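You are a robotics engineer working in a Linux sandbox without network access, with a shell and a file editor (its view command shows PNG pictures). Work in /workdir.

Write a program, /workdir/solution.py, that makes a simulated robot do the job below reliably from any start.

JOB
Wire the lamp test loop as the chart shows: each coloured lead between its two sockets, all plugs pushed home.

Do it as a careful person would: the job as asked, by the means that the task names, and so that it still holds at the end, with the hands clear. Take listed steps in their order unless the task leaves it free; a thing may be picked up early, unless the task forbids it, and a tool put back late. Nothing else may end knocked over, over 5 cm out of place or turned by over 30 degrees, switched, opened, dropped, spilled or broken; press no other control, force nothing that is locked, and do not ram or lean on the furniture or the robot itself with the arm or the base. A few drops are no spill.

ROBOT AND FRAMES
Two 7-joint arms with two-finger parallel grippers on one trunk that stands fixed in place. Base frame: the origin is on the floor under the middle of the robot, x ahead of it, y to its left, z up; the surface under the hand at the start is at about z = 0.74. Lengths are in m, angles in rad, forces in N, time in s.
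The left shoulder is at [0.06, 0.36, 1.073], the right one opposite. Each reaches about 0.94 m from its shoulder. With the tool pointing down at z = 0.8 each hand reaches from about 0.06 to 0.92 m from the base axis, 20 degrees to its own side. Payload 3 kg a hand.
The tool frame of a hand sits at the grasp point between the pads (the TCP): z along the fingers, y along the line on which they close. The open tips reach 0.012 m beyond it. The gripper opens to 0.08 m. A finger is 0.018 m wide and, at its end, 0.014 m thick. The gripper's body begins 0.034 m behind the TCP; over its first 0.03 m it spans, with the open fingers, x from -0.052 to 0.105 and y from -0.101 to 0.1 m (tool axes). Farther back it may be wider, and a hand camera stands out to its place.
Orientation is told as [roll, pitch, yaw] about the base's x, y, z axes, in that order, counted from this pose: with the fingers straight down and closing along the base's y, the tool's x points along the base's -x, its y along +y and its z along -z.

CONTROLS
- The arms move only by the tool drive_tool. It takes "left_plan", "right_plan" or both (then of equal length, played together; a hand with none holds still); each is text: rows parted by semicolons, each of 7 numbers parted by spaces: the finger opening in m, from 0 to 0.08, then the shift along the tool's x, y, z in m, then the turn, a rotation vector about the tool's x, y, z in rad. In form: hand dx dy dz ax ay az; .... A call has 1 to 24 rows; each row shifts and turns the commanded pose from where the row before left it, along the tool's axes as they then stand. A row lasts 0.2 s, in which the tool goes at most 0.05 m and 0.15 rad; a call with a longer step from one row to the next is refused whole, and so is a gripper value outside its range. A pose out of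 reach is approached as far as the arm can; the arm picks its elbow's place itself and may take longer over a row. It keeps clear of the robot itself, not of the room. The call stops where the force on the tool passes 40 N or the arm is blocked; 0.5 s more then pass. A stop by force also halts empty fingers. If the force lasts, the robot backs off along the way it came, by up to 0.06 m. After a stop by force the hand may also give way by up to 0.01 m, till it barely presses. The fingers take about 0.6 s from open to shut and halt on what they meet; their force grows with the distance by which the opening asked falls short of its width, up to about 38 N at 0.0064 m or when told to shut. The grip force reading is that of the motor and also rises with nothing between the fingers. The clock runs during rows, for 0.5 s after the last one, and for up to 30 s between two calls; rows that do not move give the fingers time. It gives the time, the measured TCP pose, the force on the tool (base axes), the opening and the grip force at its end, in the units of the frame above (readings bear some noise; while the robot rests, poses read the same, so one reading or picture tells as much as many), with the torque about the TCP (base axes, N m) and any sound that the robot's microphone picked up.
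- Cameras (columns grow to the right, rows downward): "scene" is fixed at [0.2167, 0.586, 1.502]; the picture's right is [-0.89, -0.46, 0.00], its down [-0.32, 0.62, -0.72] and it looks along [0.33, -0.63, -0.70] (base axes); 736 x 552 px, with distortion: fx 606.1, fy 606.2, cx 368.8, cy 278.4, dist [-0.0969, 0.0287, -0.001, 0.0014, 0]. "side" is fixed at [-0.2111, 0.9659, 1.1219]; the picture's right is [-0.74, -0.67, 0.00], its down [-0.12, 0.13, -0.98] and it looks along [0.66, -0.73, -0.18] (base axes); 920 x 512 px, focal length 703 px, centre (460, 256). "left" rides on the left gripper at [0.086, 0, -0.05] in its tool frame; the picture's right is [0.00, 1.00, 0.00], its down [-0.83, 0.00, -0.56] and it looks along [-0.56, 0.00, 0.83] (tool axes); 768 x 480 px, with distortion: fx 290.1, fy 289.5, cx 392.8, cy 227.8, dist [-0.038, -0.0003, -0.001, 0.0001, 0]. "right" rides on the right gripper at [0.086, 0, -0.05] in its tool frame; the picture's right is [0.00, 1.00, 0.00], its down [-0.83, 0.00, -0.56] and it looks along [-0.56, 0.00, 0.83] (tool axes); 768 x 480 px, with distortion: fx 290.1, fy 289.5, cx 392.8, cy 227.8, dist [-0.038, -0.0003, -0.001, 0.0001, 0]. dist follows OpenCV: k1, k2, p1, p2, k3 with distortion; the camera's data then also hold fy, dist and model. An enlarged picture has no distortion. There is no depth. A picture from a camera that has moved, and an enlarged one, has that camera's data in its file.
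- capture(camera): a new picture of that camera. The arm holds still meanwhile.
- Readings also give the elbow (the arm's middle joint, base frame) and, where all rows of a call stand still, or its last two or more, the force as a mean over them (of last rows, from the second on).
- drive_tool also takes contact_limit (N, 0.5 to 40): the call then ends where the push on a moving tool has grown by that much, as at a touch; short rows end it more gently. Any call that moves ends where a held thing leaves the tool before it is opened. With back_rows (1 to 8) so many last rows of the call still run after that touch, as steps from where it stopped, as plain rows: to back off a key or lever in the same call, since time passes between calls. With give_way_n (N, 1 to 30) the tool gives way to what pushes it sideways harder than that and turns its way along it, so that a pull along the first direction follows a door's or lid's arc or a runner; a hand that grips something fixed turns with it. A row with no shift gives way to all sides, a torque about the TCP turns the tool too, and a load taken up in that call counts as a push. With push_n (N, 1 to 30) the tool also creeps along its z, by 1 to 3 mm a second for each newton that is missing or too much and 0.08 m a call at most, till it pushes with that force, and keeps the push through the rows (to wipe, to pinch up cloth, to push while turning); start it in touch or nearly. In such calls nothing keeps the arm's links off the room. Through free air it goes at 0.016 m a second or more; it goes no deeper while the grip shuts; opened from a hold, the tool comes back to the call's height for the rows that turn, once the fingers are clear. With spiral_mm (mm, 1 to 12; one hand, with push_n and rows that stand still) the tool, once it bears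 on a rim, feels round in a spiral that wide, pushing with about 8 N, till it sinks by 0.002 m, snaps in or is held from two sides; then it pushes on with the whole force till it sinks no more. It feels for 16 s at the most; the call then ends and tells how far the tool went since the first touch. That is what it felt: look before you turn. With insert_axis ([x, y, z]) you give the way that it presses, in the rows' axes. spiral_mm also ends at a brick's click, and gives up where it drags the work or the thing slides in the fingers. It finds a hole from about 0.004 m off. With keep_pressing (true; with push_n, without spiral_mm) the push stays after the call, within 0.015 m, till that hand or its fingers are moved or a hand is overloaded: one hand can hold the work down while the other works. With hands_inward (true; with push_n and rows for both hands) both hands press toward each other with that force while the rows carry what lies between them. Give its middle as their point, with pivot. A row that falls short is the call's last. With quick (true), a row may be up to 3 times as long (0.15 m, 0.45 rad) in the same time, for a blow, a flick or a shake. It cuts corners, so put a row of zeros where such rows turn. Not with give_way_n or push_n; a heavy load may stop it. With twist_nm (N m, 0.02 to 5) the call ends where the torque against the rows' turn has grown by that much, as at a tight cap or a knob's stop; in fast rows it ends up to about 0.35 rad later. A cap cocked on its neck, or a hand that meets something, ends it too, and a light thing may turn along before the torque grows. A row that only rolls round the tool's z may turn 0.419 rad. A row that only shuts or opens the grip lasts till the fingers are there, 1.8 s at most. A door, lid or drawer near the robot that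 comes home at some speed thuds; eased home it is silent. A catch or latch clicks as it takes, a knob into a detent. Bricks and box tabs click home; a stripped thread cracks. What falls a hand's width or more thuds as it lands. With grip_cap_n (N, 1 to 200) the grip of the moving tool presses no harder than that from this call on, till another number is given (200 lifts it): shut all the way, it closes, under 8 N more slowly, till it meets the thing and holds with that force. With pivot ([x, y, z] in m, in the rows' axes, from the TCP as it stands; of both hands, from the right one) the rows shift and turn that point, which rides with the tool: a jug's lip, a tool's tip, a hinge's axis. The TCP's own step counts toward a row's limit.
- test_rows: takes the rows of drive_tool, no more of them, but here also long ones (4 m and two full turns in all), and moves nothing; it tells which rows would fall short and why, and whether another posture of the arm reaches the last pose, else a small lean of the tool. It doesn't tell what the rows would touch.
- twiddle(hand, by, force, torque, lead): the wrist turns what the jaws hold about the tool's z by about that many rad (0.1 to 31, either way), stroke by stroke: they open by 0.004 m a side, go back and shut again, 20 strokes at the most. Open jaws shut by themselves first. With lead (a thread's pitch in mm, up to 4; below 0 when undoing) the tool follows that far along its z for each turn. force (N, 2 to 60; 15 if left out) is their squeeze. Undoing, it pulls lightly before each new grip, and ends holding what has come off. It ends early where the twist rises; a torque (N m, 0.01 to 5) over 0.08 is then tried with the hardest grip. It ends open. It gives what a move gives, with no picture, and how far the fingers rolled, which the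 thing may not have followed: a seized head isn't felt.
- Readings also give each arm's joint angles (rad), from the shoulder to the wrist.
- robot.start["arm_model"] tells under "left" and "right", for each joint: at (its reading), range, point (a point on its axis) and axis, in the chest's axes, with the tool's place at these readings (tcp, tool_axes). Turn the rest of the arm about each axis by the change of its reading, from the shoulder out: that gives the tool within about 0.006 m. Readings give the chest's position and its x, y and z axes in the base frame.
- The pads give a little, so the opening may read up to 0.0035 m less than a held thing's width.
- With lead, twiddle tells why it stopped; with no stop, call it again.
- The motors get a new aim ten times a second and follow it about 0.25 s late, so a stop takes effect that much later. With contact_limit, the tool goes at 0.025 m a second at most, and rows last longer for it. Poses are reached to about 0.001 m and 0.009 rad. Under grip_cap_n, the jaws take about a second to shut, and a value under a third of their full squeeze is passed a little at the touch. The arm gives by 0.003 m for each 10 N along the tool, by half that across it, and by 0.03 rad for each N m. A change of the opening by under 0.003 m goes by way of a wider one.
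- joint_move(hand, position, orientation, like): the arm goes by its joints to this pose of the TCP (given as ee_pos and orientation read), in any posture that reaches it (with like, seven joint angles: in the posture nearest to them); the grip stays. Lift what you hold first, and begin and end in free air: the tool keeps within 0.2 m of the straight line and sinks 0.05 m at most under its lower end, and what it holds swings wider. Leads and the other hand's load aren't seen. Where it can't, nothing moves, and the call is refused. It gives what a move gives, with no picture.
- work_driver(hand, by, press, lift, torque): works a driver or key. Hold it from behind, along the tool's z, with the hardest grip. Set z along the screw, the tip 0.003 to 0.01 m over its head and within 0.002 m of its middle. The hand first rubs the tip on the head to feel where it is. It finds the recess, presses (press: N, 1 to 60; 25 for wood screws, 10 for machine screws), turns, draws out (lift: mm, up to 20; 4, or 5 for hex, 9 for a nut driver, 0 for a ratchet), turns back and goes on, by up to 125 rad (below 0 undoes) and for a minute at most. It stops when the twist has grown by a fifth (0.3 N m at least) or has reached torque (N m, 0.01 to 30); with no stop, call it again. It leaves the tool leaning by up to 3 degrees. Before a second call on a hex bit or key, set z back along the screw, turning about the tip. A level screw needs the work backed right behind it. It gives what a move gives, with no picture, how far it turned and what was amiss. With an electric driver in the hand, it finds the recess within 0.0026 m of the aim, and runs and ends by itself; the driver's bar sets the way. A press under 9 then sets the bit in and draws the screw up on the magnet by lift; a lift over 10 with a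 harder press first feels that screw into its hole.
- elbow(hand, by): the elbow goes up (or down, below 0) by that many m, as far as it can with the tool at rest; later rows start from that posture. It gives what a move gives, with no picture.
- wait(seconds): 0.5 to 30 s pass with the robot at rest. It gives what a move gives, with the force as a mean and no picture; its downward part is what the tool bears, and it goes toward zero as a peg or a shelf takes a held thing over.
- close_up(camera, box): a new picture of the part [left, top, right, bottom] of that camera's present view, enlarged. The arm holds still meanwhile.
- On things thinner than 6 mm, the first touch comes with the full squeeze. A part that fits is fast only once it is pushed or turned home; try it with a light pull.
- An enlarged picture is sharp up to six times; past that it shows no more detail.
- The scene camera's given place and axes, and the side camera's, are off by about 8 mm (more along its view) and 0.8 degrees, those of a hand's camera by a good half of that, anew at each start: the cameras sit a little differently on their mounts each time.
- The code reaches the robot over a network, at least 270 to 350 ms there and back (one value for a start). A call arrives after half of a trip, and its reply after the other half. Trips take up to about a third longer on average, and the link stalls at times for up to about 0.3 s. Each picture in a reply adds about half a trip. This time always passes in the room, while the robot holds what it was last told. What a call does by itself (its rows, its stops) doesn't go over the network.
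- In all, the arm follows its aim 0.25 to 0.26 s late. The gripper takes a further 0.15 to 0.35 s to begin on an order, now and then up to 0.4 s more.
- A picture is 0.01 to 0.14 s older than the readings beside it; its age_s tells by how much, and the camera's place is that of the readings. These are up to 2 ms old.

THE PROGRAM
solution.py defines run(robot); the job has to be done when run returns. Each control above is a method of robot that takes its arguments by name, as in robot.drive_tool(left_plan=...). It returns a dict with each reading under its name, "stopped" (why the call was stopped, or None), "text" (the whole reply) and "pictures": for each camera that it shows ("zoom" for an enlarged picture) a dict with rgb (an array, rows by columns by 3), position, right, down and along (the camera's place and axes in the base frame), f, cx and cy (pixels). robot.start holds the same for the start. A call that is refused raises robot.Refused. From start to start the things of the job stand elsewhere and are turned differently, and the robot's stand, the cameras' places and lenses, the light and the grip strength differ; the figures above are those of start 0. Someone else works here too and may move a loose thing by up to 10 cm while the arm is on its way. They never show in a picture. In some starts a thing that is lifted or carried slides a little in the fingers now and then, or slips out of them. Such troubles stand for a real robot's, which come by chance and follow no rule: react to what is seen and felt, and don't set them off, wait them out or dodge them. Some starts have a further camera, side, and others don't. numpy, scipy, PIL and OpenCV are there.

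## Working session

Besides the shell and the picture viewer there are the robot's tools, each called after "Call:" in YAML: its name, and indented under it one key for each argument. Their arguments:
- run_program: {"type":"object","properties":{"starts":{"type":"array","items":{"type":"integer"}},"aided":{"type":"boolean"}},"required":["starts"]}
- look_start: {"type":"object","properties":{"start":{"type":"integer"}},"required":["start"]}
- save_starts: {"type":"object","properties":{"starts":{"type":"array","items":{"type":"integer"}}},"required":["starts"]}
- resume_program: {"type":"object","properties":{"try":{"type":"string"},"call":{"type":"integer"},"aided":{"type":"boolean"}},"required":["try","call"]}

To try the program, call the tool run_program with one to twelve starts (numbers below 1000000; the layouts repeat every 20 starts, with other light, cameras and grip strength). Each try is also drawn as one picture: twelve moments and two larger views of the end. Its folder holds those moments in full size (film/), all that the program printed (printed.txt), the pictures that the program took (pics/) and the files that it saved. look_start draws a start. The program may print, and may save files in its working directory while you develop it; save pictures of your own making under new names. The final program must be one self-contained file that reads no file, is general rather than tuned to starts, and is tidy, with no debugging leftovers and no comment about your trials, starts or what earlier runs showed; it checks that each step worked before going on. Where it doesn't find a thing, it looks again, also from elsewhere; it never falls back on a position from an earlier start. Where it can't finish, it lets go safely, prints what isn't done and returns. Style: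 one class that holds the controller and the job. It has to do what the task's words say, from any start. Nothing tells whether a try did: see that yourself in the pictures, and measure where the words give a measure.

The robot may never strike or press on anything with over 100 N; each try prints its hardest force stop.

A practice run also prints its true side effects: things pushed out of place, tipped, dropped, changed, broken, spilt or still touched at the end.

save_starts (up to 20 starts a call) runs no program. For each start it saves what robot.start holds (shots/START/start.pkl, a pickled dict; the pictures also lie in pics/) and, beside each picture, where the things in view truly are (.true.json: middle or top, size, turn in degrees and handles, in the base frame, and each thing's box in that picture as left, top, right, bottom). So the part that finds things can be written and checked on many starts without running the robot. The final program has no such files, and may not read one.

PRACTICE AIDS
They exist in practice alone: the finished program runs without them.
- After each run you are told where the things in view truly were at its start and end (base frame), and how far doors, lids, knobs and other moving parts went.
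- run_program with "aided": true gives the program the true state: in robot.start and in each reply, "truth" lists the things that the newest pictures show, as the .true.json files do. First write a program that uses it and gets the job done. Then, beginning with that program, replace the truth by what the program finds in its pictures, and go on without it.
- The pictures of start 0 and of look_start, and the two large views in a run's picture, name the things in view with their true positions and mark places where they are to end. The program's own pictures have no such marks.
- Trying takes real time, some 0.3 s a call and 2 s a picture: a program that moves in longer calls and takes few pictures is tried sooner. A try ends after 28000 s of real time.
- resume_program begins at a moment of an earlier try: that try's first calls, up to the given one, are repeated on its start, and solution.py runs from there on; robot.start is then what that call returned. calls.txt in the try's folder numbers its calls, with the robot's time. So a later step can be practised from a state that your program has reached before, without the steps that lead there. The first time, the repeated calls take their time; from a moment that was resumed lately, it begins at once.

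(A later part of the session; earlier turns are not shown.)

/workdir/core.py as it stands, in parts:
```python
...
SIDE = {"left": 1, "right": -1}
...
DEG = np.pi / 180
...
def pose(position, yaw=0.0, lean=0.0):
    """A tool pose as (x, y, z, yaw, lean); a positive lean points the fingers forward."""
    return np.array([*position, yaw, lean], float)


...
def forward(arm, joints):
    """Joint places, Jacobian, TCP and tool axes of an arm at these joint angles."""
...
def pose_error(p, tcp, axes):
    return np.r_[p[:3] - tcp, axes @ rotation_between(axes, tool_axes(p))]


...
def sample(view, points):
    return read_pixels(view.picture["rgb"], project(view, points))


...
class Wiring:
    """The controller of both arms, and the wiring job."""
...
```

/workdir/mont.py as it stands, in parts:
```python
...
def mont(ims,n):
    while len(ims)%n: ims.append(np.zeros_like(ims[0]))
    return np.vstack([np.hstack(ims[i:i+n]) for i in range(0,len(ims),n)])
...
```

View /workdir/tmp/m.png

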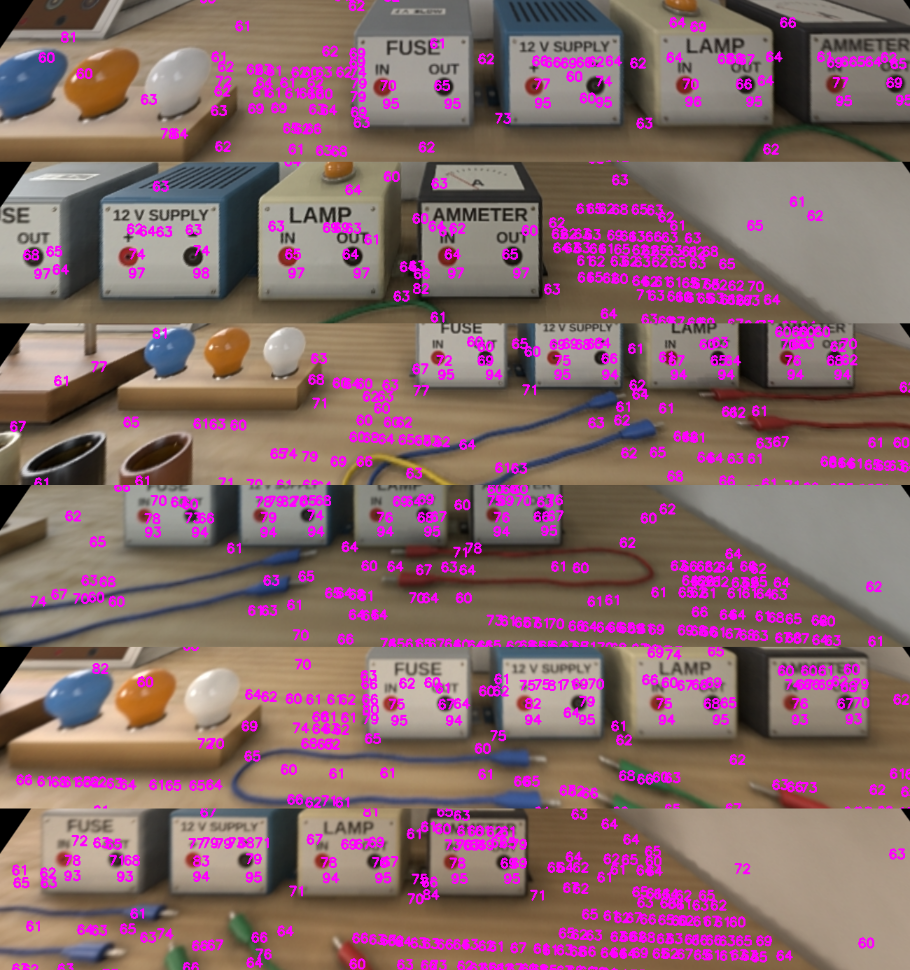

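```bash
cd /workdir && ls . src runs tmp && cat src/a_geometry.py
```

```text
.:
base.py
build.sh
core.py
last.sh
lib.py
mont.py
pics
runs
shots
show.py
solution.py
src
start0
t1.py
t2.py
t3.py
t4.py
t5.py
tail_collect.py
tmp
vis.py

runs:
002_start0
003_start0
004_start0
005_start0
006_start0
007_start10
007_start13
007_start16
007_start18

src:
a_geometry.py
d_control.py

tmp:
faces.pkl
m.png
m0.png
m1.png
m2.png
m3.png
m4.png
"""Wire the lamp test loop: read the chart, then plug each lead into its two sockets."""
from types import SimpleNamespace

import cv2
import numpy as np
from scipy.optimize import least_squares
from scipy.spatial.transform import Rotation

SIDE = {"left": 1, "right": -1}
COLOURS = ("red", "yellow", "green", "blue")
EX, EY, EZ = np.eye(3)
DEG = np.pi / 180
FINGERS_DOWN = np.diag([-1.0, 1.0, -1.0])
TABLE = 0.74
WIDE = 0.08

SOCKET_COUNT = 2 * len(COLOURS)
DISC_RADIUS = 0.009
BOX_HEIGHT = 0.095
BOX_FITTINGS_HEIGHT = 0.13
CABLE_RADIUS = 0.002
LEAD_LENGTH = 0.5

# A plug's outline: distances behind the pin's tip, and the radius there.
PIN, COLLAR_END, BARREL_END, PLUG_LENGTH = 0.0175, 0.023, 0.043, 0.0565
COLLAR_RADIUS, BARREL_RADIUS = 0.007, 0.0065
PLUG_STATIONS = (PIN, COLLAR_END, 0.025, BARREL_END, 0.0486, PLUG_LENGTH)
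PLUG_RADII = (COLLAR_RADIUS, COLLAR_RADIUS, 0.0063, BARREL_RADIUS, 0.0037, 0.0027)
GRIP_STATION = 0.033


# ---------------------------------------------------------------- poses and arms

def pose(position, yaw=0.0, lean=0.0):
    """A tool pose as (x, y, z, yaw, lean); a positive lean points the fingers forward."""
    return np.array([*position, yaw, lean], float)


def tool_axes(p):
    cy, sy, cl, sl = np.cos(p[3]), np.sin(p[3]), np.cos(p[4]), np.sin(p[4])
    return np.array([[-cy * cl, -sy, cy * sl], [-sy * cl, cy, sy * sl], [-sl, 0.0, -cl]])


def shifted(p, shift):
    return p + np.array([*shift, 0.0, 0.0])


def at_height(p, height):
    return pose((p[0], p[1], TABLE + height), p[3], p[4])


def heading(angle):
    return np.stack([np.cos(angle), np.sin(angle)], -1)


def wrapped(angle):
    return (angle + np.pi) % (2 * np.pi) - np.pi


def rotation_between(a, b):
    """The rotation vector, in the axes a, that turns them into the axes b."""
    return Rotation.from_matrix(a.T @ b).as_rotvec()


def step_count(a, b, step, turn=0.13):
    lengths = np.linalg.norm(b[:3] - a[:3]) / step, np.linalg.norm(b[3:] - a[3:]) / turn
    return max(1, int(np.ceil(max(lengths))))


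def forward(arm, joints):
    """Joint places, Jacobian, TCP and tool axes of an arm at these joint angles."""
    turn, shift = np.eye(3), arm.origin
    points, axes = np.empty((7, 3)), np.empty((7, 3))
    turns = Rotation.from_rotvec(arm.axes * (joints - arm.at)[:, None]).as_matrix()
    for i in range(7):
        points[i], axes[i] = turn @ arm.points[i] + shift, turn @ arm.axes[i]
        turn = turn @ turns[i]
        shift = points[i] - turn @ arm.points[i]
    tcp = turn @ arm.tcp + shift
    return points, np.vstack([np.cross(axes, tcp - points).T, axes.T]), tcp, turn @ arm.tool


def pose_error(p, tcp, axes):
    return np.r_[p[:3] - tcp, axes @ rotation_between(axes, tool_axes(p))]


def follow(arm, joints, path, swing=None):
    """The joint angles along a path of poses, or None where the arm cannot follow it.

    Without swing the joints move as little as they can, as they do under drive_tool. With it,
    the elbow is kept that far inward of the upright plane through shoulder and wrist.
    """
    trail = [joints]
    for a, b in zip(path, path[1:]):
        for p in np.linspace(a, b, step_count(a, b, 0.06, 0.25) + 1)[1:]:
            for _ in range(10):
                points, jacobian, tcp, axes = forward(arm, joints)
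                error = pose_error(p, tcp, axes)
                if swing is not None:
                    inward = arm.side * np.cross(points[5] - points[0], EZ)
                    inward /= np.linalg.norm(inward)
                    row = np.cross(jacobian[3:].T, points[3] - points) @ inward
                    row[3:] = 0
                    jacobian = np.vstack([jacobian, row])
                    error = np.r_[error, swing - (points[3] - points[0]) @ inward]
                if np.abs(error).max() < 0.002:
                    break
                damped = jacobian @ jacobian.T + 1e-5 * np.eye(len(error))
                change = jacobian.T @ np.linalg.solve(damped, error)
                joints = joints + change * min(1.0, 0.4 / np.abs(change).max())
            else:
                return None
            trail.append(joints)
    return trail


# ---------------------------------------------------------------- cameras

def make_view(picture, mount):
    """A picture with its camera, corrected by the mount's shift and turn."""
    u, _, vt = np.linalg.svd(np.array([picture["right"], picture["down"], picture["along"]]).T)
    axes = u @ vt
    return SimpleNamespace(
        picture=picture,
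        position=np.array(picture["position"]) + axes @ mount[:3],
        axes=axes @ Rotation.from_rotvec(mount[3:]).as_matrix(),
        focal=np.array([picture["f"], picture.get("fy", picture["f"])]),
        centre=np.array([picture["cx"], picture["cy"]]),
        dist=np.array(picture.get("dist", np.zeros(5)), float))


def project(view, points):
    local = (np.asarray(points) - view.position) @ view.axes
    depth = np.maximum(local[..., 2], 1e-4)
    x, y = local[..., 0] / depth, local[..., 1] / depth
    k1, k2, p1, p2 = view.dist[:4]
    r2 = np.minimum(x * x + y * y, 6.0)
    gain = 1 + k1 * r2 + k2 * r2 * r2
    bent = [x * gain + 2 * p1 * x * y + p2 * (r2 + 2 * x * x),
            y * gain + p1 * (r2 + 2 * y * y) + 2 * p2 * x * y]
    return np.stack(bent, -1) * view.focal + view.centre


def read_pixels(image, pixels):
    """An image's values at a two-dimensional array of (column, row) places; zero outside."""
    pixels = pixels.astype(np.float32)
    return cv2.remap(np.asarray(image, np.float32), pixels[..., 0], pixels[..., 1],
                     cv2.INTER_LINEAR)


def sample(view, points):
    return read_pixels(view.picture["rgb"], project(view, points))


def peaks(score, least, radius):
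    """Rows and columns of the local maxima above a least score, the best first."""
    highest = cv2.dilate(score, np.ones((2 * radius + 1,) * 2, np.uint8))
    found = np.argwhere((score >= highest) & (score > least))
    return found[np.argsort(-score[tuple(found.T)])]


# ---------------------------------------------------------------- sockets

def disc_score(grey, radius):
    """How much each place looks like a dark disc of this radius on a light ground."""
    half = int(round(radius * 1.3))
    template = np.clip(np.hypot(*np.mgrid[-half:half + 1, -half:half + 1]) - radius + 0.5, 0, 1)
    score = cv2.matchTemplate(grey, template.astype(np.float32), cv2.TM_CCOEFF_NORMED)
    return np.pad(score, half)


def socket_rays(view):
    """Directions from the camera to the row of red and black sockets, left to right, or None."""
    down, left = np.mgrid[0.04:0.40:0.001, 0.65:-0.65:-0.001]
    rays = np.stack([np.full_like(down, 0.4), left, -down], -1)
    image = sample(view, view.position + rays)
    score = np.max([disc_score(image[..., 1], r) for r in np.geomspace(5.5, 16, 9)], 0)
    found = [p for p in peaks(score, 0.72, 8) if image[tuple(p)].sum() > 0]
    found = np.array(sorted(found, key=lambda p: p[1]))
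    smooth = cv2.blur(image, (7, 7))
    for i, first in enumerate(found):
        for last in found[i + SOCKET_COUNT - 1:]:
            slope = (last[0] - first[0]) / max(1, last[1] - first[1])
            row = found[np.abs(found[:, 0] - first[0] - slope * (found[:, 1] - first[1])) < 4]
            if len(row) == SOCKET_COUNT:
                colour = smooth[tuple(row.T)]
                redness = (colour[:, 0] - colour[:, 1]) / (colour.sum(1) + 30)
                if np.all(np.abs(redness[::2] - redness[1::2]) > 0.1):
                    return rays[tuple(row.T)]
    return None


def crossing(origins, rays):
    """The point nearest to all of these lines."""
    across = [np.eye(3) - np.outer(r, r) / (r @ r) for r in rays]
    return np.linalg.solve(sum(across), sum(a @ o for a, o in zip(across, origins)))


def socket_pixel(view, guess, reach):
    """The pixel of the centre of the socket near this place, or None if it isn't wholly seen."""
    cell = 0.0005
    span = np.arange(-DISC_RADIUS * 1.3 - reach, DISC_RADIUS * 1.3 + reach, cell)
    grid = guess + span[None, :, None] * EY + span[:, None, None] * EZ
    score = disc_score(sample(view, grid)[..., 1], DISC_RADIUS / cell)
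    if score.max() < 0.7:
        return None
    centre = grid[np.unravel_index(score.argmax(), score.shape)]
    spokes = np.c_[np.zeros(48), heading(np.arange(48) * np.pi / 24)]
    radii = DISC_RADIUS * np.linspace(0.65, 1.3, 40)
    design = np.c_[spokes[:, 1:], np.ones(48)]
    for _ in range(2):
        profile = sample(view, centre + spokes[:, None] * radii[:, None])[..., 1]
        dark, light = np.median(profile[:, 0]), np.median(profile[:, -1])
        if light - dark < 10:
            return None
        inside = np.clip(2 * (light - profile) / (light - dark) - 0.5, 0, 1)
        rim = radii[0] + np.ptp(radii) * inside.mean(1)
        fit = np.linalg.lstsq(design, rim, rcond=None)[0]
        centre = centre + [0, fit[0], fit[1]]
    return project(view, centre) if np.abs(rim - design @ fit).max() < 0.0008 else None


def fit_sockets(shots, sockets):
    """Fit the sockets' places and both cameras' mounts to (hand, picture) pairs."""
    def unpack(x):
        return dict(zip(SIDE, x[:12].reshape(2, 6))), x[12:].reshape(-1, 3)

    def residuals(x, seen):
        mounts, places = unpack(x)
        pixels = [project(make_view(picture, mounts[hand]), places) for hand, picture in shots]
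        return np.concatenate([pixels[i][k] - pixel for i, k, pixel in seen] + [x[:12] * 20])

    x = np.r_[np.zeros(12), sockets.ravel()]
    for reach in (0.02, 0.006):
        mounts, sockets = unpack(x)
        seen = [(i, k, socket_pixel(make_view(picture, mounts[hand]), place, reach))
                for i, (hand, picture) in enumerate(shots) for k, place in enumerate(sockets)]
        seen = [sight for sight in seen if sight[2] is not None]
        fit = least_squares(residuals, x, args=(seen,), loss="soft_l1", f_scale=0.3, x_scale=0.01)
        x = fit.x
    counts = np.bincount([k for _, k, _ in seen], minlength=SOCKET_COUNT)
    if counts.min() < 3 or np.percentile(np.abs(fit.fun), 80) > 0.5:
        return None
    return unpack(x)
```

```bash
cd /workdir && cat src/d_control.py tail_collect.py build.sh show.py lib.py last.sh mont.py
```

```text
class GiveUp(Exception):
    pass


class Wiring:
    """The controller of both arms, and the wiring job."""

    def __init__(self, robot):
        self.robot = robot
        self.state = robot.start
        self.arms = {hand: self.arm_model(hand) for hand in SIDE}
        self.opening = {hand: WIDE for hand in SIDE}
        self.mounts = {hand: np.zeros(6) for hand in SIDE}
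        self.aim = {hand: np.zeros(5) for hand in SIDE}
        self.aim = {hand: self.measured(hand) for hand in SIDE}
        self.sockets = None

    # ------------------------------------------------------------ readings

    def arm_model(self, hand):
        model = self.state["arm_model"][hand]
        chest = np.array(self.state["chest axes"])
        return SimpleNamespace(
            side=SIDE[hand], origin=np.array(self.state["chest position"]),
            at=np.array(model["at"]), limits=np.array(model["range"]),
            points=np.array(model["point"]) @ chest, axes=np.array(model["axis"]) @ chest,
            tcp=np.array(model["tcp"]) @ chest, tool=(np.array(model["tool_axes"]) @ chest).T)

    def joints(self, hand):
        return np.array(self.state[f"{hand}_joint angles"])

    def measured_axes(self, hand):
        turn = Rotation.from_euler("xyz", self.state[f"{hand}_orientation"])
        return turn.as_matrix() @ FINGERS_DOWN

    def measured(self, hand):
        _, pitch, yaw = self.state[f"{hand}_orientation"]
        aimed = self.aim[hand][3]
        return pose(self.state[f"{hand}_ee_pos"], aimed + wrapped(yaw - aimed), -pitch)

    def look(self, hand):
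        return make_view(self.robot.capture(camera=hand)["pictures"][hand], self.mounts[hand])

    def look_closely(self, hand, pixel, zoom):
        size = np.array(self.robot.start["pictures"][hand]["rgb"].shape[1::-1])
        half = size / (2 * zoom)
        pixel = np.clip(pixel, half, size - half)
        box = [int(round(v)) for v in (*(pixel - half), *(pixel + half))]
        reply = self.robot.close_up(camera=hand, box=box)
        return make_view(reply["pictures"]["zoom"], self.mounts[hand])

    # ------------------------------------------------------------ motion

    def play(self, plans, **options):
        """Play rows (shift and turn) for one or both hands; False if the robot stopped early."""
        for first in range(0, len(next(iter(plans.values()))), 24):
            texts = {
                f"{hand}_plan": "; ".join(
                    " ".join(f"{v:.6f}" for v in (self.opening[hand], *row))
                    for row in rows[first:first + 24])
                for hand, rows in plans.items()}
            self.state = self.robot.drive_tool(**texts, **options)
            if self.state["stopped"]:
                return False
        return True

    def move(self, paths, step=0.04, settle=0, **options):
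        """Drive each given hand through its list of poses, all in step."""
        paths = {hand: [self.measured(hand), *path] for hand, path in paths.items()}
        counts = np.max([[step_count(a, b, step) for a, b in zip(path, path[1:])]
                         for path in paths.values()], 0)
        plans = {}
        for hand, path in paths.items():
            place, axes, rows = path[0][:3], self.measured_axes(hand), []
            for a, b, count in zip(path, path[1:], counts):
                for p in np.linspace(a, b, count + 1)[1:]:
                    rows.append([*((p[:3] - place) @ axes), *rotation_between(axes, tool_axes(p))])
                    place, axes = p[:3], tool_axes(p)
            plans[hand] = rows + [[0.0] * 6] * settle
            self.aim[hand] = path[-1]
        return self.play(plans, **options)

    def nudge(self, hand, shift, step=0.004, settle=0, **options):
        """Shift the commanded pose by a vector given in the base frame."""
        count = max(1, int(np.ceil(np.linalg.norm(shift) / step)))
        row = [*(np.asarray(shift) @ self.measured_axes(hand) / count), 0.0, 0.0, 0.0]
        return self.play({hand: [row] * count + [[0.0] * 6] * settle}, **options)

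    def set_fingers(self, hand, opening):
        self.opening[hand] = opening
        self.play({hand: [[0.0] * 6] * 2})
        return self.state[f"{hand}_width"]

    # ------------------------------------------------------------ sockets and chart

    def side_by_side(self, x, y, height, yaw, lean):
        """Bring both hands, a safe way apart, to either side of a place."""
        self.move({hand: [pose((x, y + 0.19 * side, TABLE + height), yaw, lean)]
                   for hand, side in SIDE.items()}, settle=2)

    def find_sockets(self):
        """Find the row of sockets and calibrate both hand cameras on it."""
        for x, y, height in ((0.42, -0.02, 0.23), (0.40, -0.08, 0.21), (0.42, 0.05, 0.25),
                             (0.50, -0.04, 0.24), (0.37, 0.0, 0.22)):
            self.side_by_side(x, y, height, 0.0, 26 * DEG)
            views = [self.look(hand) for hand in SIDE]
            rays = [socket_rays(view) for view in views]
            if any(r is None for r in rays):
                continue
            rough = np.array([crossing([v.position for v in views], pair) for pair in zip(*rays)])
            shots = [(hand, view.picture) for hand, view in zip(SIDE, views)]
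            x, y = rough[:, 0].min(), rough[:, 1].mean()
            for back, aside, height, yaw, lean in (
                    (0.13, 0.02, 0.15, 45, 15), (0.07, 0.0, 0.12, 0, 22),
                    (0.13, 0.05, 0.15, -45, 15), (0.10, 0.03, 0.14, 0, -12)):
                self.side_by_side(x - back, y + aside, height, yaw * DEG, lean * DEG)
                shots += [(hand, self.look(hand).picture) for hand in SIDE]
            fit = fit_sockets(shots, rough)
            if fit:
                self.mounts, self.sockets = fit
                self.face, self.middle = self.sockets[:, 0].min(), self.sockets[:, 1].mean()
                return True
        return False

import pickle,time
def run(robot):
    w=Wiring(robot); D={}
    om=w.move
    def mv(*a,**k):
        r=om(*a,**k); print(w.state['time_s'],w.state['right_elbow'],w.state['left_elbow'],[l for l in w.state['text'].split('\n') if not l.startswith(('left_','right_','chest','time')) and 'allow' not in l]); return r
    w.move=mv
    ok=w.find_sockets(); print(ok,w.sockets.round(4).T,w.mounts)
    D['sockets']=w.sockets; D['mounts']=w.mounts
    w.side_by_side(w.face-.12,w.middle-.05,.26,0,38*DEG)
    D['chart']=w.look('left')
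    w.side_by_side(w.face-.09,w.middle,.19,0,-20*DEG)
    D['survey']=[w.look(h) for h in SIDE]
    pickle.dump(D,open('log.pkl','wb'))
    h='right'
    for s in ([0,0,0],[.0005,0,0],[0,.0005,0],[0,0,.0005],[-.001,-.001,-.001],[0,0,0],[.003,0,0],[0,0,0]):
        a=w.measured(h); w.nudge(h,s,settle=1); print('N',np.array(s)*1e3,((w.measured(h)-a)*1e3).round(1))
    p=pose((.39,-.33,1.06)); tr=follow(w.arms[h],w.joints(h),[w.measured(h),p],swing=.03); t=time.time(); t0=w.state['time_s']
    w.state=robot.joint_move(hand=h,position=[float(v) for v in p[:3]],orientation=[0,0,0],like=[float(v) for v in tr[-1]]); print('J',time.time()-t,w.state['time_s']-t0,tr[-1].round(2),w.joints(h),w.measured(h),w.state['right_elbow'])
    print(' '*1500)
cd /workdir; cat src/[a-y]_*.py > core.py; cat core.py $1 > solution.py
import sys,cv2,numpy as np,glob,os
from mont import mont
# show.py dir ncols scale idx...
d=sys.argv[1]; n=int(sys.argv[2]); sc=float(sys.argv[3]); ims=[]
if not os.path.isdir(d): d=glob.glob(f'runs/{int(d):03d}_*')[0]
for k in sys.argv[4:]:
    for f in sorted(glob.glob(f'{d}/pics/{int(k):03d}_*.png')):
        im=cv2.imread(f)
        if 'scene' not in f and 'side' not in f: im=im[::-1,::-1]
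        c=np.zeros((480,768,3),np.uint8); s=min(768/im.shape[1],480/im.shape[0]); im=cv2.resize(im,None,fx=s,fy=s); c[:im.shape[0],:im.shape[1]]=im[:480,:768]
        im=cv2.resize(c,None,fx=sc,fy=sc,interpolation=cv2.INTER_AREA)
        cv2.putText(im,os.path.basename(f)[:-4],(5,18),0,.6,(255,0,255),2); ims.append(im)
cv2.imwrite('tmp/m.png',mont(ims,n))
import json,glob,cv2,numpy as np,os
from mont import mont
def loadpic(f):
    p=json.load(open(f[:-4]+'.json')); p['rgb']=cv2.imread(f)[...,::-1].copy(); return p
d=$(ls -d runs/* | tail -1); python3 show.py $d $1 $2 $(ls $d/pics | grep png | grep -v ^000 | cut -c1-3 | sed 's/^0*//')
import pickle,numpy as np,cv2,sys
def mont(ims,n):
    while len(ims)%n: ims.append(np.zeros_like(ims[0]))
    return np.vstack([np.hstack(ims[i:i+n]) for i in range(0,len(ims),n)])
if __name__=='__main__':
  for g in range(5):
    ims=[]
    for i in range(g*4,g*4+4):
        s=pickle.load(open(f'shots/{i}/start.pkl','rb'))
        for c in ('left','right'):
            im=np.ascontiguousarray(s['pictures'][c]['rgb'][::-1,::-1,::-1])
            cv2.putText(im,f'{i} {c}',(10,30),0,1,(0,0,255),2)
            ims.append(im)
        print(i,s['left_ee_pos'],s['right_ee_pos'],s['chest position'],list(s['pictures']),s['pictures']['left']['f'],s['pictures']['right']['f'],s['pictures']['scene']['position'],s['pictures']['left']['rgb'].shape)
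    cv2.imwrite(f'tmp/m{g}.png',mont(ims,2))
```

View /workdir/start0/pics/000_scene.png

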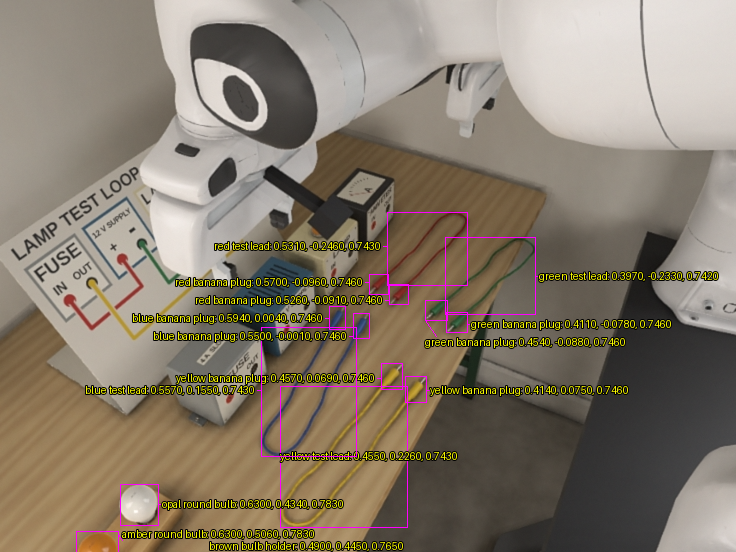

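```bash
cd /workdir && cat > t6.py <<'E'
import pickle,json,numpy as np,cv2
from core import *
from mont import mont
ims=[]
for i in range(20):
    s=pickle.load(open(f'shots/{i}/start.pkl','rb'))
    faces=pickle.load(open('tmp/faces.pkl','rb'))
    if i==0: print(faces)
    break
for r in ('007_start10','007_start16'):
    D=pickle.load(open(f'runs/{r}/log.pkl','rb'))
    face=D['sockets'][:,0].min(); yc=D['sockets'][:,1].mean()
    X,Y=np.mgrid[face+.03:face-.32:-.001,yc+.55:yc-.55:-.001]
    P=np.stack([X,Y,np.full_like(X,.746)],-1)
    for v in D['survey']:
        ims.append(sample(v,P).astype(np.uint8)[:350,:1100,::-1])
cv2.imwrite('tmp/m.png',mont(ims,1))
E
python3 t6.py; ls shots/0 shots/0/pics; python3 -c "
import json;print(json.dumps(json.load(open('/workdir/shots/0/pics/000_scene.true.json')))[:3000])"
```

```text
{0: (np.float64(0.6360000000000001), np.float64(-0.011999999999999844)), 1: (np.float64(0.6840000000000002), np.float64(-0.005999999999999839)), 2: (np.float64(0.7380000000000002), np.float64(-0.013999999999999846)), 3: (np.float64(0.6380000000000001), np.float64(-0.11399999999999993)), 4: (np.float64(0.6360000000000001), np.float64(-0.013999999999999846)), 5: (np.float64(0.6860000000000002), np.float64(-0.01799999999999985)), 6: (np.float64(0.5880000000000001), np.float64(-0.06399999999999989)), 7: (np.float64(0.6860000000000002), np.float64(-0.011999999999999844)), 8: (np.float64(0.6880000000000002), np.float64(-0.011999999999999844)), 9: (np.float64(0.7420000000000002), np.float64(-0.0019999999999998352)), 10: (np.float64(0.7920000000000003), np.float64(-0.0719999999999999)), 11: (np.float64(0.7340000000000002), np.float64(-0.06599999999999989)), 12: (np.float64(0.7320000000000002), np.float64(-0.05599999999999988)), 13: (np.float64(0.6340000000000001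), np.float64(-0.015999999999999848)), 14: (np.float64(0.6940000000000002), np.float64(-0.05599999999999988)), 15: (np.float64(0.6820000000000002), np.float64(-0.013999999999999846)), 16: (np.float64(0.6820000000000002), np.float64(-0.05999999999999989)), 17: (np.float64(0.6320000000000001), np.float64(-0.06399999999999989)), 18: (np.float64(0.5900000000000001), np.float64(-0.005999999999999839)), 19: (np.float64(0.7360000000000002), np.float64(-0.01799999999999985))}
shots/0:
pics
start.pkl

shots/0/pics:
000_left.json
000_left.png
000_left.true.json
000_right.json
000_right.png
000_right.true.json
000_scene.json
000_scene.png
000_scene.true.json
000_side.json
000_side.png
000_side.true.json
{"time_s": 0.0, "things": [{"name": "red test lead", "centre": [0.531, -0.246, 0.743], "corners": [[0.503, -0.353, 0.742], [0.534, -0.357, 0.742], [0.567, -0.122, 0.746], [0.523, -0.117, 0.746]], "top_z": 0.746, "box": [387, 212, 467, 285]}, {"name": "red banana plug", "centre": [0.526, -0.091, 0.746], "size": [0.013, 0.013, 0.054], "yaw": 87.0, "tilt": 90, "foot_top_z": [0.74, 0.753], "box": [389, 284, 408, 304]}, {"name": "red banana plug", "centre": [0.57, -0.096, 0.746], "size": [0.013, 0.013, 0.054], "yaw": 66.0, "tilt": 90, "foot_top_z": [0.74, 0.753], "box": [369, 274, 388, 294]}, {"name": "yellow test lead", "centre": [0.455, 0.226, 0.743], "corners": [[0.417, 0.102, 0.746], [0.461, 0.096, 0.746], [0.484, 0.339, 0.742], [0.455, 0.34, 0.742]], "top_z": 0.746, "box": [280, 386, 407, 527]}, {"name": "yellow banana plug", "centre": [0.414, 0.075, 0.746], "size": [0.013, 0.013, 0.054], "yaw": 104.0, "tilt": 90, "foot_top_z": [0.74, 0.753], "box": [405, 376, 426, 402]}, {"name": "yellow banana plug", "centre": [0.457, 0.069, 0.746], "size": [0.013, 0.013, 0.054], "yaw": 83.0, "tilt":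 90, "foot_top_z": [0.74, 0.753], "box": [381, 363, 402, 389]}, {"name": "blue test lead", "centre": [0.557, 0.155, 0.743], "corners": [[0.533, 0.265, 0.742], [0.548, 0.026, 0.746], [0.591, 0.031, 0.746], [0.566, 0.265, 0.742]], "top_z": 0.746, "box": [261, 327, 356, 456]}, {"name": "blue banana plug", "centre": [0.55, -0.001, 0.746], "size": [0.013, 0.013, 0.054], "yaw": 96.0, "tilt": 90, "foot_top_z": [0.74, 0.753], "box": [353, 313, 369, 338]}, {"name": "blue banana plug", "centre": [0.594, 0.004, 0.746], "size": [0.013, 0.013, 0.054], "yaw": 85.0, "tilt": 90, "foot_top_z": [0.74, 0.753], "box": [329, 306, 345, 329]}, {"name": "green test lead", "centre": [0.397, -0.233, 0.742], "corners": [[0.352, -0.333, 0.739], [0.387, -0.344, 0.742], [0.448, -0.114, 0.746], [0.405, -0.104, 0.746]], "top_z": 0.746, "box": [445, 237, 535, 314]}, {"name": "green banana plug", "centre": [0.411, -0.078, 0.746], "size": [0.013, 0.013, 0.054], "yaw": -5.0, "tilt": 90, "foot_top_z": [0.74, 0.753], "box": [446, 312, 467, 332]}, {"name": "green banana plug", "centre": [0.454, -0.088, 0.746], "size": [0.013, 0.013, 0.054], "yaw": 2.0, "tilt": 90, "foot_top_z": [0.74, 0.753], "box": [425, 300, 447, 320]}, {"name": "opal round bulb", "centre": [0.63, 0.434, 0.783], "size": [0.044, 0.045, 0.076], "yaw": 90.0, "tilt": 0, "foot_top_z": [0.745, 0.821], "box": [120, 484, 158, 525]}, {"name": "brown bulb holder", "centre": [0.49, 0.445, 0.765], "size": [0.038, 0.038, 0.05], "yaw": 90.0, "tilt": 0, "foot_top_z": [0.74, 0.79], "box": [209, 553, 240, 566]}, {"name": "amber round bulb", "centre": [0.63, 0.506, 0.783], "size": [0.044, 0.045, 0.076], "yaw": 90.0, "tilt": 0, "foot_top_z": [0.745, 0.821], "box": [76, 531, 118, 562]}]}
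```

View /workdir/tmp/m.png

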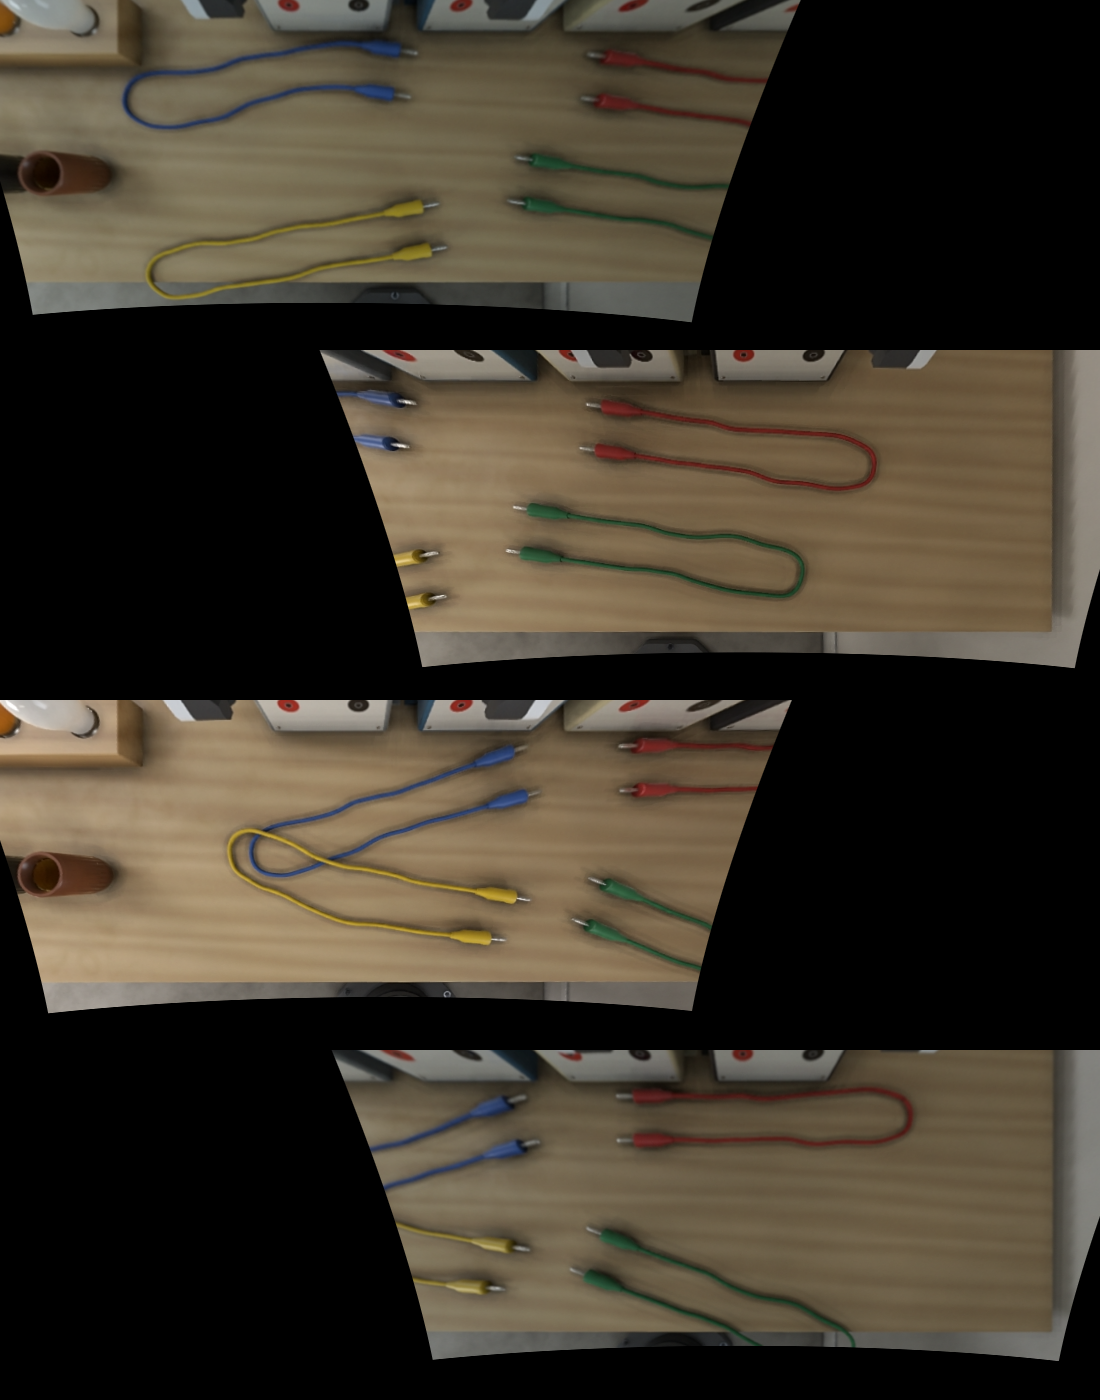

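```bash
cd /workdir && cat > t6.py <<'E'
import pickle,json,numpy as np,cv2,time
from core import *
class R: pass
r=R(); r.start=pickle.load(open('shots/0/start.pkl','rb'))
w=Wiring(r)
np.set_printoptions(precision=3,suppress=True,linewidth=160)
for h in SIDE:
    a=w.arms[h]; print(a.limits.T); pts,J,tcp,ax=forward(a,np.zeros(7)); print(pts.T,J[3:],tcp,ax)
def posture(arm,p):
    az=np.arctan2(*(p[:2]-arm.points[0][:2])[::-1])
    j=np.array([az,0.3,0,1.8,0,1.0,az-p[3]])
    for it in range(25):
        pts,J,tcp,ax=forward(arm,j)
        e=pose_error(p,tcp,ax)
        if np.abs(e).max()<1e-3: return j,pts,it
        J[:,2]=0
        c=J.T@np.linalg.solve(J@J.T+1e-5*np.eye(6),e)
        j=j+c*min(1,.5/np.abs(c).max())
    return None,None,None
a=w.arms['right']
for p in [(.39,-.33,1.06,0,0),(.33,-.36,1.02,0,0),(.42,-.21,.97,0,26),(.45,-.1,.97,0,26),(.5,-.2,.93,0,-20),(.7,-.25,.93,0,-20),(.36,-.1,.755,90,15),(.36,-.1,.9,180,15),(.36,-.3,.9,-90,15),(.62,.24,.79,0,15),(.67,.24,.79,0,15),(.72,.1,.79,0,15),(.77,.04,.79,0,15),(.77,-.02,.79,0,15),(.65,.1,.755,-90,15),(.65,.1,.755,90,15),(.65,.1,.9,180,15),(.455,-.18,.89,45,15),(.455,-.15,.89,-45,15),(.47,-.2,1.0,0,38)]:
    q=pose(p[:3],p[3]*DEG,p[4]*DEG); t=time.time(); j,pts,it=posture(a,q)
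    print(p,j,None if j is None else (pts[3],pts[5]),it,round(time.time()-t,4))
E
python3 t6.py
```

```text
[[-2.862 -1.728 -2.862  0.105 -2.862 -0.576 -3.648]
 [ 2.862  1.728  2.862  3.037  2.862  3.124  2.077]]
[[ 0.06   0.06   0.06   0.142  0.06   0.06  -0.028]
 [ 0.36   0.36   0.36   0.36   0.36   0.36   0.36 ]
 [ 1.073  1.073  1.389  1.389  1.773  1.773  1.88 ]] [[ 0. -0.  0. -0. -0. -0. -0.]
 [ 0.  1. -0.  1. -0.  1. -0.]
 [-1.  0. -1. -0. -1. -0. -1.]] [-0.028  0.36   1.98 ] [[ 1. -0.  0.]
 [ 0.  1.  0.]
 [-0. -0.  1.]]
[[-2.862 -1.728 -2.862  0.105 -2.862 -0.576 -3.648]
 [ 2.862  1.728  2.862  3.037  2.862  3.124  2.077]]
[[ 0.06   0.06   0.06   0.143  0.06   0.06  -0.028]
 [-0.36  -0.36  -0.36  -0.36  -0.36  -0.36  -0.36 ]
 [ 1.073  1.073  1.389  1.389  1.773  1.773  1.88 ]] [[ 0. -0. -0. -0. -0. -0. -0.]
 [ 0.  1. -0.  1.  0.  1. -0.]
 [ 1.  0.  1. -0.  1. -0.  1.]] [-0.028 -0.36   1.98 ] [[ 1. -0. -0.]
 [ 0.  1. -0.]
 [ 0.  0.  1.]]
(0.39, -0.33, 1.06, 0, 0) [ 0.091 -0.684  0.     2.732  0.     1.093  0.091] (array([-0.075, -0.373,  1.37 ]), array([ 0.302, -0.338,  1.267])) 4 0.0014
(0.33, -0.36, 1.02, 0, 0) [ 0.    -0.903  0.     2.96   0.     1.085  0.001] (array([-0.137, -0.36 ,  1.334]), array([ 0.241, -0.36 ,  1.227])) 4 0.0008
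(0.42, -0.21, 0.97, 0, 26) [ 0.341 -0.432  0.     2.942 -0.644  0.249  0.939] (array([ 0.006, -0.379,  1.395]), array([ 0.282, -0.281,  1.133])) 4 0.0008
(0.45, -0.1, 0.97, 0, 26) [ 0.573 -0.173  0.     2.661 -0.752  0.355  1.245] (array([ 0.083, -0.346,  1.398]), array([ 0.334, -0.183,  1.144])) 4 0.0011
(0.5, -0.2, 0.93, 0, -20) [0.312 0.145 0.    2.235 0.119 1.098 0.24 ] (array([ 0.181, -0.321,  1.374]), array([ 0.49 , -0.221,  1.153])) 2 0.0005
(0.7, -0.25, 0.93, 0, -20) [0.154 0.668 0.    1.414 0.053 1.405 0.137] (array([ 0.318, -0.32 ,  1.27 ]), array([ 0.688, -0.262,  1.154])) 2 0.0006
(0.36, -0.1, 0.755, 90, 15) [ 0.843  0.402  0.     2.548  1.604  0.173 -2.315] (array([ 0.193, -0.211,  1.332]), array([ 0.295, -0.096,  0.97 ])) 7 0.0012
(0.36, -0.1, 0.9, 180, 15) [ 0.664 -0.037  0.     2.585  0.222  0.814 -2.647] (array([ 0.116, -0.317,  1.392]), array([ 0.339, -0.142,  1.12 ])) 3 0.0006
(0.36, -0.3, 0.9, -90, 15) [ 0.275 -0.358  0.     2.951 -0.416  0.664  2.19 ] (array([ 0.028, -0.369,  1.398]), array([ 0.288, -0.296,  1.113])) 4 0.0008
(0.62, 0.24, 0.79, 0, 15) [ 0.852  1.235  0.     0.863 -0.254  0.886  0.998] (array([ 0.274, -0.115,  1.099]), array([0.52 , 0.166, 0.978])) 4 0.0008
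(0.67, 0.24, 0.79, 0, 15) None None None 0.0037
(0.72, 0.1, 0.79, 0, 15) [ 0.629  1.11   0.     1.108 -0.232  0.724  0.788] (array([ 0.319, -0.172,  1.14 ]), array([0.606, 0.038, 0.974])) 4 0.0008
(0.77, 0.04, 0.79, 0, 15) [ 0.531  1.151  0.     1.035 -0.196  0.738  0.662] (array([ 0.338, -0.197,  1.126]), array([ 0.649, -0.014,  0.972])) 4 0.0009
(0.77, -0.02, 0.79, 0, 15) [ 0.459  1.026  0.     1.277 -0.199  0.613  0.609] (array([ 0.341, -0.221,  1.166]), array([ 0.646, -0.07 ,  0.971])) 3 0.0006
(0.65, 0.1, 0.755, -90, 15) [ 0.708  1.228  0.     0.892 -0.212  1.202  2.374] (array([ 0.307, -0.149,  1.101]), array([0.589, 0.092, 0.971])) 4 0.0008
(0.65, 0.1, 0.755, 90, 15) [ 0.639  1.004  0.     1.391  0.366  0.62  -1.217] (array([ 0.31 , -0.175,  1.173]), array([0.567, 0.017, 0.947])) 4 0.0008
(0.65, 0.1, 0.9, 180, 15) [ 0.622  1.036  0.     0.86   0.152  1.461 -2.552] (array([ 0.315, -0.177,  1.163]), array([0.632, 0.051, 1.119])) 3 0.0007
(0.455, -0.18, 0.89, 45, 15) [ 0.477 -0.026  0.     2.752  0.448  0.183 -0.74 ] (array([ 0.126, -0.326,  1.391]), array([ 0.331, -0.22 ,  1.073])) 4 0.0008
(0.455, -0.15, 0.89, -45, 15) [ 0.517  0.029  0.     2.592 -0.535  0.511  1.771] (array([ 0.14 , -0.315,  1.386]), array([ 0.368, -0.185,  1.094])) 4 0.0008
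(0.47, -0.2, 1.0, 0, 38) [ 0.258 -0.333  0.     2.777 -1.263  0.166  1.465] (array([ 0.036, -0.367,  1.399]), array([ 0.335, -0.288,  1.157])) 6 0.001
```

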